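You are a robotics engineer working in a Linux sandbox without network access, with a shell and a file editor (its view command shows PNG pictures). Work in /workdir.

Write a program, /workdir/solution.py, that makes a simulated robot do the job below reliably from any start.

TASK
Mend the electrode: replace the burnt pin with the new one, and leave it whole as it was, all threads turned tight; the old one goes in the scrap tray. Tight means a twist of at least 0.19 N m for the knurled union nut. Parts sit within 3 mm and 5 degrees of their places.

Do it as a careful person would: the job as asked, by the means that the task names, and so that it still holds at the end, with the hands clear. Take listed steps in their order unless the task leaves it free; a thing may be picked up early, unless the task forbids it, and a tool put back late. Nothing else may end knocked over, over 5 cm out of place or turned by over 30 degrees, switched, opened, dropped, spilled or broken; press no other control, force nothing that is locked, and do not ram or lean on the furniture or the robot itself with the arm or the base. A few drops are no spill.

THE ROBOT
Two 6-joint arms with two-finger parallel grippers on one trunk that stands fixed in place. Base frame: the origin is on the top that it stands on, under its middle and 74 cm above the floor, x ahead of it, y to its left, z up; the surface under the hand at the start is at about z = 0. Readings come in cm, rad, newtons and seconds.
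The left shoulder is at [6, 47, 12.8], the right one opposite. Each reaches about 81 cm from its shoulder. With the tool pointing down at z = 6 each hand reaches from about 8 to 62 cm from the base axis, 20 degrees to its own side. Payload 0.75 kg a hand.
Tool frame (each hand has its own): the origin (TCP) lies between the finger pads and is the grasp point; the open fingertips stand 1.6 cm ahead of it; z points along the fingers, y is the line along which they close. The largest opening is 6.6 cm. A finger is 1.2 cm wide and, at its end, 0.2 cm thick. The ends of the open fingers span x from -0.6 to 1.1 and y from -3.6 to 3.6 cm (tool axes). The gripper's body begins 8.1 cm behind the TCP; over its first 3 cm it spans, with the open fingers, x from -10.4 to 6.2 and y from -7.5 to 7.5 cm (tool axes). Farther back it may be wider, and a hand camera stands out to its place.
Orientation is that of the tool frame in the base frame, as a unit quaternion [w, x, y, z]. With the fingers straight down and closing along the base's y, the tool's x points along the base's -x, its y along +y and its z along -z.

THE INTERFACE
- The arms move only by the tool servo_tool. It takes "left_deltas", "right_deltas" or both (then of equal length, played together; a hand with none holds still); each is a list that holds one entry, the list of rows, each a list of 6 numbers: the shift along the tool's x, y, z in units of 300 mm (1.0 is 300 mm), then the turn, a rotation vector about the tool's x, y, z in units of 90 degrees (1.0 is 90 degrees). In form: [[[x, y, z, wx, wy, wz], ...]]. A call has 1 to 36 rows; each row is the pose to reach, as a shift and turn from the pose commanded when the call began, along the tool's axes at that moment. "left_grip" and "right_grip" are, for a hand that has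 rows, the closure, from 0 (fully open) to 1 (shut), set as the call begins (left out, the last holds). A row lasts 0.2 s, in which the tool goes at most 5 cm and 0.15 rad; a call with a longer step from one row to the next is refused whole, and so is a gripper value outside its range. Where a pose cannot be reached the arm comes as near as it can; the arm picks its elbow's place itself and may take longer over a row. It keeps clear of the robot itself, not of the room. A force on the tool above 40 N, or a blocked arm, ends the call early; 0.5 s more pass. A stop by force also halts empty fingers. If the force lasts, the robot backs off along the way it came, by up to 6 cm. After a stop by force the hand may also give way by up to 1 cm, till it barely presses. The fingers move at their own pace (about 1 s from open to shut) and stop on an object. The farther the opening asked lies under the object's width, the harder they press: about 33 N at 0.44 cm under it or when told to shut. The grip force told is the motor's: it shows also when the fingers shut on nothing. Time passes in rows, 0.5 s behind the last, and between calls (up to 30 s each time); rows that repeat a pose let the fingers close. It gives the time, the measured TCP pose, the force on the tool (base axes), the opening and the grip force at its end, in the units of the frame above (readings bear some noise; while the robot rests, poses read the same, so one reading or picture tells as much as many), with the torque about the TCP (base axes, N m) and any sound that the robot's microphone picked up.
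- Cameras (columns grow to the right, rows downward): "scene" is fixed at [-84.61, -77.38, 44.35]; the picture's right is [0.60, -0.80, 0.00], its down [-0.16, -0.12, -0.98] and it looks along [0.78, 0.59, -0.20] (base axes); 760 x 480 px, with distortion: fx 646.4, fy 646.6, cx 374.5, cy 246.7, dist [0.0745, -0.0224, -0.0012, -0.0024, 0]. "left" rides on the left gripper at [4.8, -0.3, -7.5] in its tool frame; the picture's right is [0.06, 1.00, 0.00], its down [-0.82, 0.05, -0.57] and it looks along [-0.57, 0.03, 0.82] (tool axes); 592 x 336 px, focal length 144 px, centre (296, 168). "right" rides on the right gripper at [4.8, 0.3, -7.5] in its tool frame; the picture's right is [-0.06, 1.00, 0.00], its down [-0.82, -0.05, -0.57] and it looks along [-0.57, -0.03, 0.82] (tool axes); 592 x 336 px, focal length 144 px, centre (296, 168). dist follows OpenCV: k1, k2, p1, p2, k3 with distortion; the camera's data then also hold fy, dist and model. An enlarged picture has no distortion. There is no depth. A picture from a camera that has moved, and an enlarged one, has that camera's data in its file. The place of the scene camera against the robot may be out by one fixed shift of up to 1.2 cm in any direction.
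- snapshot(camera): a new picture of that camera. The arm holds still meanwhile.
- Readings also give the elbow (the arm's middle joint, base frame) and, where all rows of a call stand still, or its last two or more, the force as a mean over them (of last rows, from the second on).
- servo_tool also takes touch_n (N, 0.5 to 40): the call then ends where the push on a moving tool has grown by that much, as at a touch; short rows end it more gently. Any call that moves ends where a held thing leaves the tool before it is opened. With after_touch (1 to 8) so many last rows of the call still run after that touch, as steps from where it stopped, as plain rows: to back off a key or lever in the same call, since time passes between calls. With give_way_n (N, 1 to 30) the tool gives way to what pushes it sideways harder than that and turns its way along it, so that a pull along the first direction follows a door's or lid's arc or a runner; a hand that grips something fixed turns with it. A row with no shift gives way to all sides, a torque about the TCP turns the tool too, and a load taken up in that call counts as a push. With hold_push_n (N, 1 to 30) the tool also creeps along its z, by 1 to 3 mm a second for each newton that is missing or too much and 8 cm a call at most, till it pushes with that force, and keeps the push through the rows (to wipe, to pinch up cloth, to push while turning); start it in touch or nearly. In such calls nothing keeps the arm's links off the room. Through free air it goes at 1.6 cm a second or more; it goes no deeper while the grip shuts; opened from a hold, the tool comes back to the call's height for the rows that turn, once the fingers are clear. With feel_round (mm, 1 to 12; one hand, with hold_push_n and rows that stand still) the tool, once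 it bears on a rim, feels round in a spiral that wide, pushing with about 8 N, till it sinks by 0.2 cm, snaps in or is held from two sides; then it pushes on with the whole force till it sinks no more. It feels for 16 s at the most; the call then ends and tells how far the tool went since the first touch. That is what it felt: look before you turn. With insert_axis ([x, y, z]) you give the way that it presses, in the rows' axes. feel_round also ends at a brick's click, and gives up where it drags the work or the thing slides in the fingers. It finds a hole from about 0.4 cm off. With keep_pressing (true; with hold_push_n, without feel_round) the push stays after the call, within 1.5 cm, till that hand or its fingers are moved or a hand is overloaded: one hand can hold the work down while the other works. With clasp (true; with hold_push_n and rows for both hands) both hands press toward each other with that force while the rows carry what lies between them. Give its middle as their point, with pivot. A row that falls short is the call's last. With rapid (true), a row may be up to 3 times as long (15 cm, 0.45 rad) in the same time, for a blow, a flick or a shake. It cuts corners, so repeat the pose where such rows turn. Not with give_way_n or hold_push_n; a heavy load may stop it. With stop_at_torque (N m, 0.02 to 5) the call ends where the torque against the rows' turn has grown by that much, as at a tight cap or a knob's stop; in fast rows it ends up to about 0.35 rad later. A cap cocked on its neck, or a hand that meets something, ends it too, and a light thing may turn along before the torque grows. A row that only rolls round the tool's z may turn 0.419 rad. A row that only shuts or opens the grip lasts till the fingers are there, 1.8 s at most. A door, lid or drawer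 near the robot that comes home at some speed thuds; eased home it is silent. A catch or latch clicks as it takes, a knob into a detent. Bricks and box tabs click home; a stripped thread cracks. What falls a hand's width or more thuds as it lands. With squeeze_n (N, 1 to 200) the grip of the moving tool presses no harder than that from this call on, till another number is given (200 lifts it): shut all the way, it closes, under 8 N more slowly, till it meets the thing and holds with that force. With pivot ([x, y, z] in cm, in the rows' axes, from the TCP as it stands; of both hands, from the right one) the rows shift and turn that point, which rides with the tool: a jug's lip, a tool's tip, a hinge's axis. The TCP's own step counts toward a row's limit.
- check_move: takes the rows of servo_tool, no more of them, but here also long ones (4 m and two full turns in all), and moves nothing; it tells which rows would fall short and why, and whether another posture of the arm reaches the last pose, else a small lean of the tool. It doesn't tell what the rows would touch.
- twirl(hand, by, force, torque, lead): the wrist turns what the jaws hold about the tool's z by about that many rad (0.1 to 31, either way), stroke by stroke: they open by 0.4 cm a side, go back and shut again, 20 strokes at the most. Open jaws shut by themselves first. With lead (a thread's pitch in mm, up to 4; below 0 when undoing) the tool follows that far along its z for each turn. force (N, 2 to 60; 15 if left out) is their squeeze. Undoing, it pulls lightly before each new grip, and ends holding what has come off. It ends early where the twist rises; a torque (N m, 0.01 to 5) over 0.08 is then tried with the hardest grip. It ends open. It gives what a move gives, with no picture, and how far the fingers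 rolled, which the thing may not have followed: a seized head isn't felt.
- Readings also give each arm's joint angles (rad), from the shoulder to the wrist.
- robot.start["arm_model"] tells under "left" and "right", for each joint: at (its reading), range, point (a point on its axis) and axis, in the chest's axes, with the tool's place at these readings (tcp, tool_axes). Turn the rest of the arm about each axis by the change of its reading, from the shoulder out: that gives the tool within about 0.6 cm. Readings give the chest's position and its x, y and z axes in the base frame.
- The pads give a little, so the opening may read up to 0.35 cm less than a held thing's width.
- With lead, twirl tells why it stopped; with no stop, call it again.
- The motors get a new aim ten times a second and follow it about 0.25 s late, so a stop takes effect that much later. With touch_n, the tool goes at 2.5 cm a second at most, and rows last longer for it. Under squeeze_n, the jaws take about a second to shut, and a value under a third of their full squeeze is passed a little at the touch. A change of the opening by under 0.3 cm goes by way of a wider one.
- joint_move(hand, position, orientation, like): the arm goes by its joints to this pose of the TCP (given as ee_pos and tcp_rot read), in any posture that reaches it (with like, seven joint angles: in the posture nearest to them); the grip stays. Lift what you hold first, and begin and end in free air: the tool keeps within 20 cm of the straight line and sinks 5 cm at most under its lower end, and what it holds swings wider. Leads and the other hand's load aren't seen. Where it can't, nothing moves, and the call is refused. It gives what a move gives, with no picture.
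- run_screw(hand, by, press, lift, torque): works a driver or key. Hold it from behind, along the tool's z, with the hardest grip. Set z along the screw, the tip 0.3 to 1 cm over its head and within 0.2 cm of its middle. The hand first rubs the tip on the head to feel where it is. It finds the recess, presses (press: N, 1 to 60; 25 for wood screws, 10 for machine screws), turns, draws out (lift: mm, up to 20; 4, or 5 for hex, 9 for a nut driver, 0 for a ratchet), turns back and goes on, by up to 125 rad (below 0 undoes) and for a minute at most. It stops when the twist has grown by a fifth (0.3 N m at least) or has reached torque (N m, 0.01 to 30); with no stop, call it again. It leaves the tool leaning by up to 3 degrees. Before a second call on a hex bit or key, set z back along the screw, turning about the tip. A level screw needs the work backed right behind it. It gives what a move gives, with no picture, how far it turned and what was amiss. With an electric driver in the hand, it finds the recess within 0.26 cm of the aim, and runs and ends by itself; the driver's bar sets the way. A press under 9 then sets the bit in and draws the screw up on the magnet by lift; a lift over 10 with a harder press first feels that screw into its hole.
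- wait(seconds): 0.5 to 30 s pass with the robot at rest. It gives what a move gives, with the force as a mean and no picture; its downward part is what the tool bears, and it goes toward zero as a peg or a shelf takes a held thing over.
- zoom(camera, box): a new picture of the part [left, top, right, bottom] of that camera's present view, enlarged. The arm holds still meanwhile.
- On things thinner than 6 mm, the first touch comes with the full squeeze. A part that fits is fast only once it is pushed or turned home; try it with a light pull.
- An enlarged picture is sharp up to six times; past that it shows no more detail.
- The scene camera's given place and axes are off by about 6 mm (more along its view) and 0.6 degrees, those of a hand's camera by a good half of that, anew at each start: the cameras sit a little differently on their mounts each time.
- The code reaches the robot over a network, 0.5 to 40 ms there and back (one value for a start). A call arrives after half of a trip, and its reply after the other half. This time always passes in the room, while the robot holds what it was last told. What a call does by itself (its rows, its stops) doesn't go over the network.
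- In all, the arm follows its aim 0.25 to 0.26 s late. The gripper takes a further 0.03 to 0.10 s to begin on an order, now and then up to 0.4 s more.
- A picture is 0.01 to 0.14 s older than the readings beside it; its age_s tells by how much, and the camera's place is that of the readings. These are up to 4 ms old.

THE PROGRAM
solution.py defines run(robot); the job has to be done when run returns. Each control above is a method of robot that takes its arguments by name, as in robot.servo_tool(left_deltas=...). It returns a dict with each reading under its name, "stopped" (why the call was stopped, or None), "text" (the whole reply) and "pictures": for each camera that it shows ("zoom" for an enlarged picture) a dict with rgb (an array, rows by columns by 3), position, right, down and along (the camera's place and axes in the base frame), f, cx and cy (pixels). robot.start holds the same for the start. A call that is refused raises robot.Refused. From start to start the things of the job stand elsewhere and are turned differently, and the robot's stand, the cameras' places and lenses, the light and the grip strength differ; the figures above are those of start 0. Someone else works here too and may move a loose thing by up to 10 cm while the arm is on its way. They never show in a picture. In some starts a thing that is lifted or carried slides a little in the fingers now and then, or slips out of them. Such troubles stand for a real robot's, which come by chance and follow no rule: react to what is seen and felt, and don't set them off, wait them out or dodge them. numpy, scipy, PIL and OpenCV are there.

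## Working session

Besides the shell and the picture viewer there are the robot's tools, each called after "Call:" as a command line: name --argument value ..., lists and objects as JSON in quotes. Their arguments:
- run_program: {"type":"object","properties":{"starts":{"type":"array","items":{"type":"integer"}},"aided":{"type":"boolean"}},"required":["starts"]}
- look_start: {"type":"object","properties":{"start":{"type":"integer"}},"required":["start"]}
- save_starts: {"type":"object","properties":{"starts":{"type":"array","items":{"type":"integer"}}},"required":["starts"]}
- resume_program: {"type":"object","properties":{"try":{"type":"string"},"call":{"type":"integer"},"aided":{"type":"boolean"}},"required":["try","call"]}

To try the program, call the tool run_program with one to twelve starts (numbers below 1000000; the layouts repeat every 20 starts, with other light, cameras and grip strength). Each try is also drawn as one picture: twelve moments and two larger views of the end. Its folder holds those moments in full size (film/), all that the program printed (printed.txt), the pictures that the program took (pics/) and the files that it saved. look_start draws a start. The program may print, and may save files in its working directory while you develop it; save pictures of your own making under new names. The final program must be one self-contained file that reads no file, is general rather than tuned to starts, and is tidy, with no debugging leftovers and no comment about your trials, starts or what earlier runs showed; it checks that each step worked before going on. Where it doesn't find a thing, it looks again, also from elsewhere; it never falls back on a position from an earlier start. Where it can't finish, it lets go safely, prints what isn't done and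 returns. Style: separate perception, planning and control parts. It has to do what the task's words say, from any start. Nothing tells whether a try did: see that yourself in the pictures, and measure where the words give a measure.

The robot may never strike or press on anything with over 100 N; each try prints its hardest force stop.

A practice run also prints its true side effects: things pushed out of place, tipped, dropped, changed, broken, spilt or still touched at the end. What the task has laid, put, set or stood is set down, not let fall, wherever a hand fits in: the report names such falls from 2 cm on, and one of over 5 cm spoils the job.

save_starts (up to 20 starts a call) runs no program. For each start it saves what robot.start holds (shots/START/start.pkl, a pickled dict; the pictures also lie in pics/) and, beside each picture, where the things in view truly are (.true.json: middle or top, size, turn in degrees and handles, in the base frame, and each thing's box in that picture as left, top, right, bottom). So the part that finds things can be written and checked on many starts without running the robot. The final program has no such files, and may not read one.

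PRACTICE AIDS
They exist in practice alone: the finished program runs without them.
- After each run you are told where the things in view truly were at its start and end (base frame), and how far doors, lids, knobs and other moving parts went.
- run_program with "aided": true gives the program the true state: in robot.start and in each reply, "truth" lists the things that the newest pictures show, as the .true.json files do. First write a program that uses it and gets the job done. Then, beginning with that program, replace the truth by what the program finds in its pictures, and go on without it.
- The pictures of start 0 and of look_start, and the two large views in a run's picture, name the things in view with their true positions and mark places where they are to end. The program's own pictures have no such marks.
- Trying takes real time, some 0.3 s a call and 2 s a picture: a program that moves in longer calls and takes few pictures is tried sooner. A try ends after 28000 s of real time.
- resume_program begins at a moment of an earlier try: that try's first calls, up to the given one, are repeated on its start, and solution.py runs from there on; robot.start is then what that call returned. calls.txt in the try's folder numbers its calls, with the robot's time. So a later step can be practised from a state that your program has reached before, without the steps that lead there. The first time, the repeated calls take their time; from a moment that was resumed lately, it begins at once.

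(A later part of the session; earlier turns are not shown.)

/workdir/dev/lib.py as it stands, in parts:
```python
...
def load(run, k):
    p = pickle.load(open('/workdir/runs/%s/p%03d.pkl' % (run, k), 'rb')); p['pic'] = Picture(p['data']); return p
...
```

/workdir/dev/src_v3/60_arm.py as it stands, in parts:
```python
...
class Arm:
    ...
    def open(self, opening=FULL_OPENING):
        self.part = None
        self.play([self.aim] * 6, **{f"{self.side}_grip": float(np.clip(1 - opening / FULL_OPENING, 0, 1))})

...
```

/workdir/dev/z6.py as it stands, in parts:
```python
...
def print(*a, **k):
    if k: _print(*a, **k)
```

Call:
run_program --starts '[410,411,412,413,414,415,416,417,418,419]'

```text
start 410: the program ran to its end; ended at 806 s after 398 calls; force stops 0; side effects: none; picture: runs/067_start410/film.png
truly, at the start (base frame, cm): new pin middle [24.4, -2.3, 2.9], turned -67.0 degrees; electrode head middle [18.0, -10.0, 8.4], turned -90.0 degrees; knurled union nut middle [18.0, -10.0, 7.7], turned -90.0 degrees; burnt pin middle [18.0, -10.0, 8.4], turned -90.0 degrees; scrap tray top [18.5, 12.5, 0.4], turned -87.0 degrees; leaflet middle [44.2, -3.2, 13.3], turned -105.0 degrees; pin stand middle [17.5, -26.5, 1.0], turned -90.0 degrees; scrap tray middle [18.5, 12.5, 1.5], turned -87.0 degrees
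truly, at the end (base frame, cm): new pin middle [18.0, -10.0, 8.4], turned -63.0 degrees; electrode head middle [18.0, -10.0, 8.4], turned -89.0 degrees; knurled union nut middle [18.0, -10.0, 7.7], turned -123.0 degrees; burnt pin middle [18.4, 10.4, 1.1], turned 30.0 degrees; scrap tray top [18.5, 12.5, 0.4], turned -87.0 degrees; pin stand middle [17.5, -26.5, 1.0], turned -90.0 degrees; leaflet middle [44.2, -3.2, 13.3], turned -105.0 degrees; scrap tray middle [18.5, 12.5, 1.5], turned -87.0 degrees
The union nut is tight: the wrist read 0.56 N m.
The electrode is mended.

start 411: the program ran to its end; ended at 842 s after 414 calls; force stops 0; side effects: none; picture: runs/067_start411/film.png
truly, at the start (base frame, cm): new pin middle [17.2, -23.5, 2.9], turned -100.0 degrees; electrode head middle [13.0, 0.0, 8.4], turned -90.0 degrees; knurled union nut middle [13.0, 0.0, 7.7], turned -90.0 degrees; burnt pin middle [13.0, 0.0, 8.4], turned -90.0 degrees; scrap tray top [13.5, 22.5, 0.4], turned -87.0 degrees; leaflet middle [38.1, 12.8, 13.3], turned -95.0 degrees; pin stand middle [12.5, -16.5, 1.0], turned -90.0 degrees; scrap tray middle [13.5, 22.5, 1.5], turned -87.0 degrees
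truly, at the end (base frame, cm): new pin middle [13.0, 0.0, 8.4], turned -84.0 degrees; electrode head middle [13.0, 0.0, 8.4], turned -81.0 degrees; knurled union nut middle [13.0, 0.0, 7.7], turned 52.0 degrees; burnt pin middle [13.1, 20.4, 1.1], turned 1.0 degrees; scrap tray top [13.5, 22.5, 0.4], turned -87.0 degrees; pin stand middle [12.5, -16.5, 1.0], turned -90.0 degrees; leaflet middle [38.1, 12.8, 13.3], turned -95.0 degrees; scrap tray middle [13.5, 22.5, 1.5], turned -87.0 degrees
Trouble: the electrode head is no longer where it was.
The union nut is tight: the wrist read 0.48 N m.
The electrode is mended.

start 412: the program ran to its end; ended at 837 s after 405 calls; force stops 0; side effects: none; picture: runs/067_start412/film.png
truly, at the start (base frame, cm): new pin middle [8.0, -26.1, 2.9], turned 164.0 degrees; electrode head middle [23.0, 0.0, 8.4], turned -90.0 degrees; knurled union nut middle [23.0, 0.0, 7.7], turned -90.0 degrees; burnt pin middle [23.0, 0.0, 8.4], turned -90.0 degrees; scrap tray top [23.5, 22.5, 0.4], turned -87.0 degrees; leaflet middle [47.7, -12.4, 13.3], turned -82.0 degrees; pin stand middle [22.5, -16.5, 1.0], turned -90.0 degrees; scrap tray middle [23.5, 22.5, 1.5], turned -87.0 degrees
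truly, at the end (base frame, cm): new pin middle [23.0, 0.0, 8.4], turned 151.0 degrees; electrode head middle [23.0, 0.0, 8.4], turned -74.0 degrees; knurled union nut middle [23.0, 0.0, 7.7], turned 55.0 degrees; burnt pin middle [23.1, 19.4, 1.1], turned 32.0 degrees; scrap tray top [23.5, 22.5, 0.4], turned -87.0 degrees; pin stand middle [22.5, -16.5, 1.0], turned -90.0 degrees; leaflet middle [47.7, -12.4, 13.3], turned -82.0 degrees; scrap tray middle [23.5, 22.5, 1.5], turned -87.0 degrees
The union nut is tight: the wrist read 0.69 N m.
The electrode is mended.

start 413: the program ran to its end; ended at 828 s after 397 calls; force stops 0; side effects: none; picture: runs/067_start413/film.png
truly, at the start (base frame, cm): new pin middle [0.5, -21.2, 2.9], turned 60.0 degrees; electrode head middle [13.0, -10.0, 8.4], turned -90.0 degrees; knurled union nut middle [13.0, -10.0, 7.7], turned -90.0 degrees; burnt pin middle [13.0, -10.0, 8.4], turned -90.0 degrees; scrap tray top [13.5, 12.5, 0.4], turned -87.0 degrees; leaflet middle [44.1, -16.2, 13.3], turned -80.0 degrees; pin stand middle [12.5, -26.5, 1.0], turned -90.0 degrees
truly, at the end (base frame, cm): new pin middle [13.0, -10.0, 8.4], turned 47.0 degrees; electrode head middle [13.0, -10.0, 8.4], turned -137.0 degrees; knurled union nut middle [13.0, -10.0, 7.7], turned 61.0 degrees; burnt pin middle [12.9, 10.7, 1.1], turned 7.0 degrees; scrap tray top [13.5, 12.5, 0.4], turned -87.0 degrees; pin stand middle [12.5, -26.5, 1.0], turned -90.0 degrees; leaflet middle [44.1, -16.2, 13.3], turned -80.0 degrees; scrap tray middle [13.5, 12.5, 1.5], turned -87.0 degrees
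Trouble: the electrode head is no longer where it was.
The union nut is tight: the wrist read 0.58 N m.
The electrode is mended.

start 414: the program ran to its end; ended at 807 s after 397 calls; force stops 0; side effects: none; picture: runs/067_start414/film.png
truly, at the start (base frame, cm): new pin middle [6.1, 8.6, 2.9], turned 3.0 degrees; electrode head middle [13.0, 0.0, 8.4], turned -90.0 degrees; knurled union nut middle [13.0, 0.0, 7.7], turned -90.0 degrees; burnt pin middle [13.0, 0.0, 8.4], turned -90.0 degrees; scrap tray top [13.5, 22.5, 0.4], turned -87.0 degrees; scrap tray middle [13.5, 22.5, 1.5], turned -87.0 degrees
truly, at the end (base frame, cm): new pin middle [13.0, 0.0, 8.4], turned 24.0 degrees; electrode head middle [13.0, 0.0, 8.4], turned -61.0 degrees; knurled union nut middle [13.0, 0.0, 7.7], turned 36.0 degrees; burnt pin middle [13.0, 20.5, 1.1], turned 6.0 degrees; scrap tray top [13.5, 22.5, 0.4], turned -87.0 degrees; pin stand middle [12.5, -16.5, 1.0], turned -90.0 degrees; scrap tray middle [13.5, 22.5, 1.5], turned -87.0 degrees; leaflet middle [47.1, -10.6, 13.3], turned -79.0 degrees
The union nut is tight: the wrist read 0.63 N m.
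The electrode is mended.

start 415: the program ran to its end; ended at 781 s after 379 calls; force stops 0; side effects: none; picture: runs/067_start415/film.png
truly, at the start (base frame, cm): new pin middle [22.8, -15.7, 2.9], turned -69.0 degrees; electrode head middle [13.0, -10.0, 8.4], turned -90.0 degrees; knurled union nut middle [13.0, -10.0, 7.7], turned -90.0 degrees; burnt pin middle [13.0, -10.0, 8.4], turned -90.0 degrees; scrap tray top [13.5, 12.5, 0.4], turned -87.0 degrees; pin stand middle [12.5, -26.5, 1.0], turned -90.0 degrees; leaflet middle [45.8, -6.7, 13.3], turned -100.0 degrees
truly, at the end (base frame, cm): new pin middle [13.0, -10.0, 8.4], turned -51.0 degrees; electrode head middle [13.0, -10.0, 8.4], turned -53.0 degrees; knurled union nut middle [13.0, -10.0, 7.7], turned 57.0 degrees; burnt pin middle [13.0, 10.2, 1.1], turned 17.0 degrees; scrap tray top [13.5, 12.5, 0.4], turned -87.0 degrees; pin stand middle [12.5, -26.5, 1.0], turned -90.0 degrees; scrap tray middle [13.5, 12.5, 1.5], turned -87.0 degrees; leaflet middle [45.8, -6.7, 13.3], turned -100.0 degrees
The union nut is tight: the wrist read 0.56 N m.
The electrode is mended.

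start 416: the program ran to its end; ended at 820 s after 402 calls; force stops 0; side effects: none; picture: runs/067_start416/film.png
truly, at the start (base frame, cm): new pin middle [16.7, -21.4, 2.9], turned -110.0 degrees; electrode head middle [23.0, 0.0, 8.4], turned -90.0 degrees; knurled union nut middle [23.0, 0.0, 7.7], turned -90.0 degrees; burnt pin middle [23.0, 0.0, 8.4], turned -90.0 degrees; scrap tray top [23.5, 22.5, 0.4], turned -87.0 degrees; leaflet middle [46.8, 2.0, 13.3], turned -98.0 degrees; pin stand middle [22.5, -16.5, 1.0], turned -90.0 degrees; scrap tray middle [23.5, 22.5, 1.5], turned -87.0 degrees
truly, at the end (base frame, cm): new pin middle [23.0, 0.0, 8.4], turned -95.0 degrees; electrode head middle [23.0, 0.0, 8.4], turned -72.0 degrees; knurled union nut middle [23.0, 0.0, 7.7], turned 55.0 degrees; burnt pin middle [23.1, 20.7, 1.1], turned 11.0 degrees; scrap tray top [23.5, 22.5, 0.4], turned -87.0 degrees; leaflet middle [46.8, 2.0, 13.3], turned -98.0 degrees; pin stand middle [22.5, -16.5, 1.0], turned -90.0 degrees; scrap tray middle [23.5, 22.5, 1.5], turned -87.0 degrees
The union nut is tight: the wrist read 0.62 N m.
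The electrode is mended.

start 417: the program ran to its end; ended at 814 s after 402 calls; force stops 0; side effects: none; picture: runs/067_start417/film.png
truly, at the start (base frame, cm): new pin middle [21.6, -35.2, 2.9], turned -66.0 degrees; electrode head middle [23.0, -10.0, 8.4], turned -90.0 degrees; knurled union nut middle [23.0, -10.0, 7.7], turned -90.0 degrees; burnt pin middle [23.0, -10.0, 8.4], turned -90.0 degrees; scrap tray top [23.5, 12.5, 0.4], turned -87.0 degrees; pin stand middle [22.5, -26.5, 1.0], turned -90.0 degrees; leaflet middle [48.4, -11.4, 13.3], turned -69.0 degrees
truly, at the end (base frame, cm): new pin middle [23.0, -10.0, 8.4], turned -38.0 degrees; electrode head middle [23.0, -10.0, 8.4], turned -57.0 degrees; knurled union nut middle [23.0, -10.0, 7.7], turned 50.0 degrees; burnt pin middle [23.2, 10.7, 1.1], turned 155.0 degrees; scrap tray top [23.5, 12.5, 0.4], turned -87.0 degrees; pin stand middle [22.5, -26.5, 1.0], turned -90.0 degrees; leaflet middle [48.4, -11.4, 13.3], turned -69.0 degrees; scrap tray middle [23.5, 12.5, 1.5], turned -87.0 degrees
Trouble: the electrode head is no longer where it was.
The union nut is tight: the wrist read 0.64 N m.
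The electrode is mended.

start 418: the program ran to its end; ended at 773 s after 381 calls; force stops 0; side effects: none; picture: runs/067_start418/film.png
truly, at the start (base frame, cm): new pin middle [19.6, -0.1, 2.9], turned -140.0 degrees; electrode head middle [13.0, -10.0, 8.4], turned -90.0 degrees; knurled union nut middle [13.0, -10.0, 7.7], turned -90.0 degrees; burnt pin middle [13.0, -10.0, 8.4], turned -90.0 degrees; leaflet middle [44.3, -14.0, 13.3], turned -92.0 degrees; pin stand middle [12.5, -26.5, 1.0], turned -90.0 degrees
truly, at the end (base frame, cm): new pin middle [13.0, -10.0, 8.4], turned -136.0 degrees; electrode head middle [13.0, -10.0, 8.4], turned -64.0 degrees; knurled union nut middle [13.0, -10.0, 7.7], turned 75.0 degrees; burnt pin middle [13.1, 10.3, 1.1], turned 15.0 degrees; scrap tray top [13.5, 12.5, 0.4], turned -87.0 degrees; pin stand middle [12.5, -26.5, 1.0], turned -90.0 degrees; leaflet middle [44.3, -14.0, 13.3], turned -92.0 degrees; scrap tray middle [13.5, 12.5, 1.5], turned -87.0 degrees
Trouble: the union nut slipped out of the fingers.
The union nut is tight: the wrist read 0.62 N m.
The electrode is mended.

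start 419: the program ran to its end; ended at 785 s after 390 calls; force stops 0; side effects: none; picture: runs/067_start419/film.png
truly, at the start (base frame, cm): new pin middle [12.6, -20.3, 2.9], turned -71.0 degrees; electrode head middle [28.0, -5.0, 8.4], turned -90.0 degrees; knurled union nut middle [28.0, -5.0, 7.7], turned -90.0 degrees; burnt pin middle [28.0, -5.0, 8.4], turned -90.0 degrees; scrap tray top [28.5, 17.5, 0.4], turned -87.0 degrees; scrap tray middle [28.5, 17.5, 1.5], turned -87.0 degrees; pin stand middle [27.5, -21.5, 1.0], turned -90.0 degrees; leaflet middle [52.3, -14.3, 13.3], turned -85.0 degrees
truly, at the end (base frame, cm): new pin middle [28.0, -5.0, 8.4], turned -85.0 degrees; electrode head middle [28.0, -5.0, 8.4], turned -80.0 degrees; knurled union nut middle [28.0, -5.0, 7.7], turned 47.0 degrees; burnt pin middle [27.1, 16.0, 1.1], turned -18.0 degrees; scrap tray top [28.5, 17.5, 0.4], turned -87.0 degrees; pin stand middle [27.5, -21.5, 1.0], turned -90.0 degrees; leaflet middle [52.3, -14.3, 13.3], turned -85.0 degrees; scrap tray middle [28.5, 17.5, 1.5], turned -87.0 degrees
The union nut is tight: the wrist read 0.52 N m.
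The electrode is mended.
```

```bash
cd /workdir; ls shots | tr '\n' ' '; python3 - <<'E'
import json,glob
for f in sorted(glob.glob('/workdir/shots/*/pics/*.true.json')):
    s=int(f.split('/')[3])
    if s%20==14:
        d=json.load(open(f)); d=d if isinstance(d,list) else d.get('things',d)
        print(s,f.split('/')[-1],[(t.get('centre'),t.get('turn',t.get('yaw'))) for t in d if t['name']=='leaflet'])
E
```

```text
0 1 10 1000 1001 1002 1003 1004 1005 1006 1007 1008 1009 1010 1011 1012 1013 1014 1015 1016 1017 1018 11 12 13 14 15 16 17 18 19 2 242 3 4 5 6 7 8 9 1014 000_left.true.json []
1014 000_right.true.json []
1014 000_scene.true.json []
14 000_left.true.json []
14 000_right.true.json []
14 000_scene.true.json []
```

View /workdir/runs/067_start414/film.png

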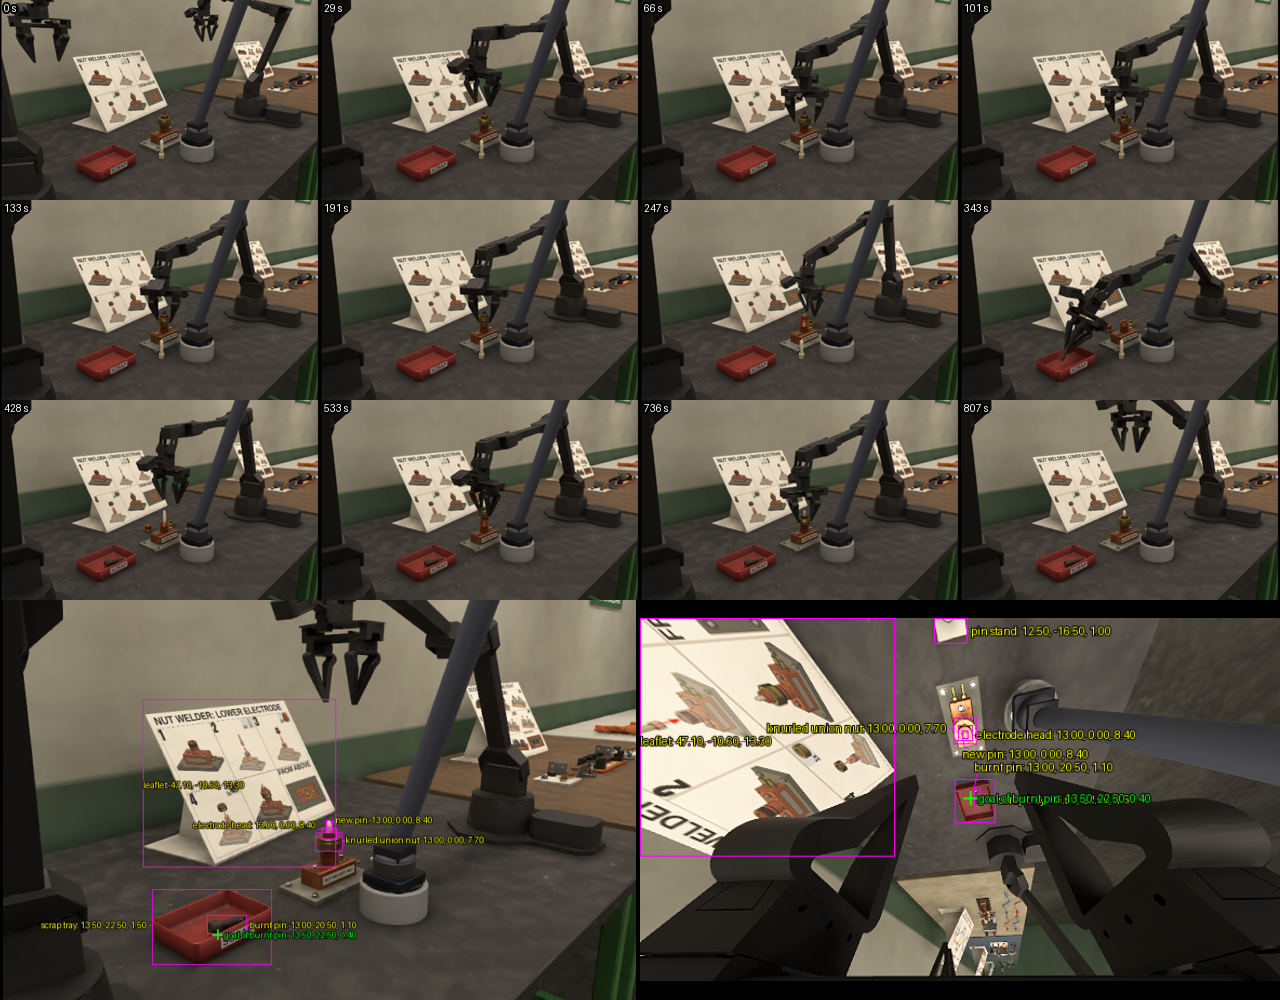

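```bash
cd /workdir && python3 - <<'E'
import cv2,glob,numpy as np
for r in ('067_start414','064_start354'):
    fs=sorted(glob.glob('runs/%s/film/*'%r)); ims=[cv2.imread(f) for f in fs]
    ims=[i for i in ims if i.shape==ims[0].shape]
    a,b=[cv2.cvtColor(i,cv2.COLOR_BGR2GRAY) for i in (ims[0],ims[11 if len(ims)>11 else -1])]
    n,l,st,_=cv2.connectedComponentsWithStats(cv2.morphologyEx(np.uint8(a>170),cv2.MORPH_CLOSE,np.ones((9,9))))
    m=np.uint8(l==1+st[1:,4].argmax())
    p=cv2.goodFeaturesToTrack(a,80,0.02,4,mask=cv2.erode(m,np.ones((5,5))))
    q,ok,_=cv2.calcOpticalFlowPyrLK(a,b,p,None)
    print(r,len(ims),a.shape,'leaflet shift px',np.median((q-p)[ok[:,0]==1,0],axis=0).round(2))
E
cmp solution.py runs/067_start419/solution.py && cmp solution.py runs/066_start400/solution.py && echo "same file as tested"; grep -c -i "debug\|checkpoint\|pickle\|truth" solution.py; grep -h "is tight" runs/06[67]_*/printed.txt | awk '{print $(NF-2)}' | sort -n | sed -n '1p;$p'; grep -h "^Trouble" runs/06[67]_*/printed.txt | sort | uniq -c
```

```text
067_start414 12 (400, 640) leaflet shift px [-0.01 -0.02]
064_start354 12 (400, 640) leaflet shift px [-5.39 -0.44]
same file as tested
0
0.48
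0.69
      4 Trouble: the electrode head is no longer where it was.
      2 Trouble: the electrode head slipped out of the fingers.
      2 Trouble: the place on the table is no longer free.
      3 Trouble: the union nut slipped out of the fingers.
```

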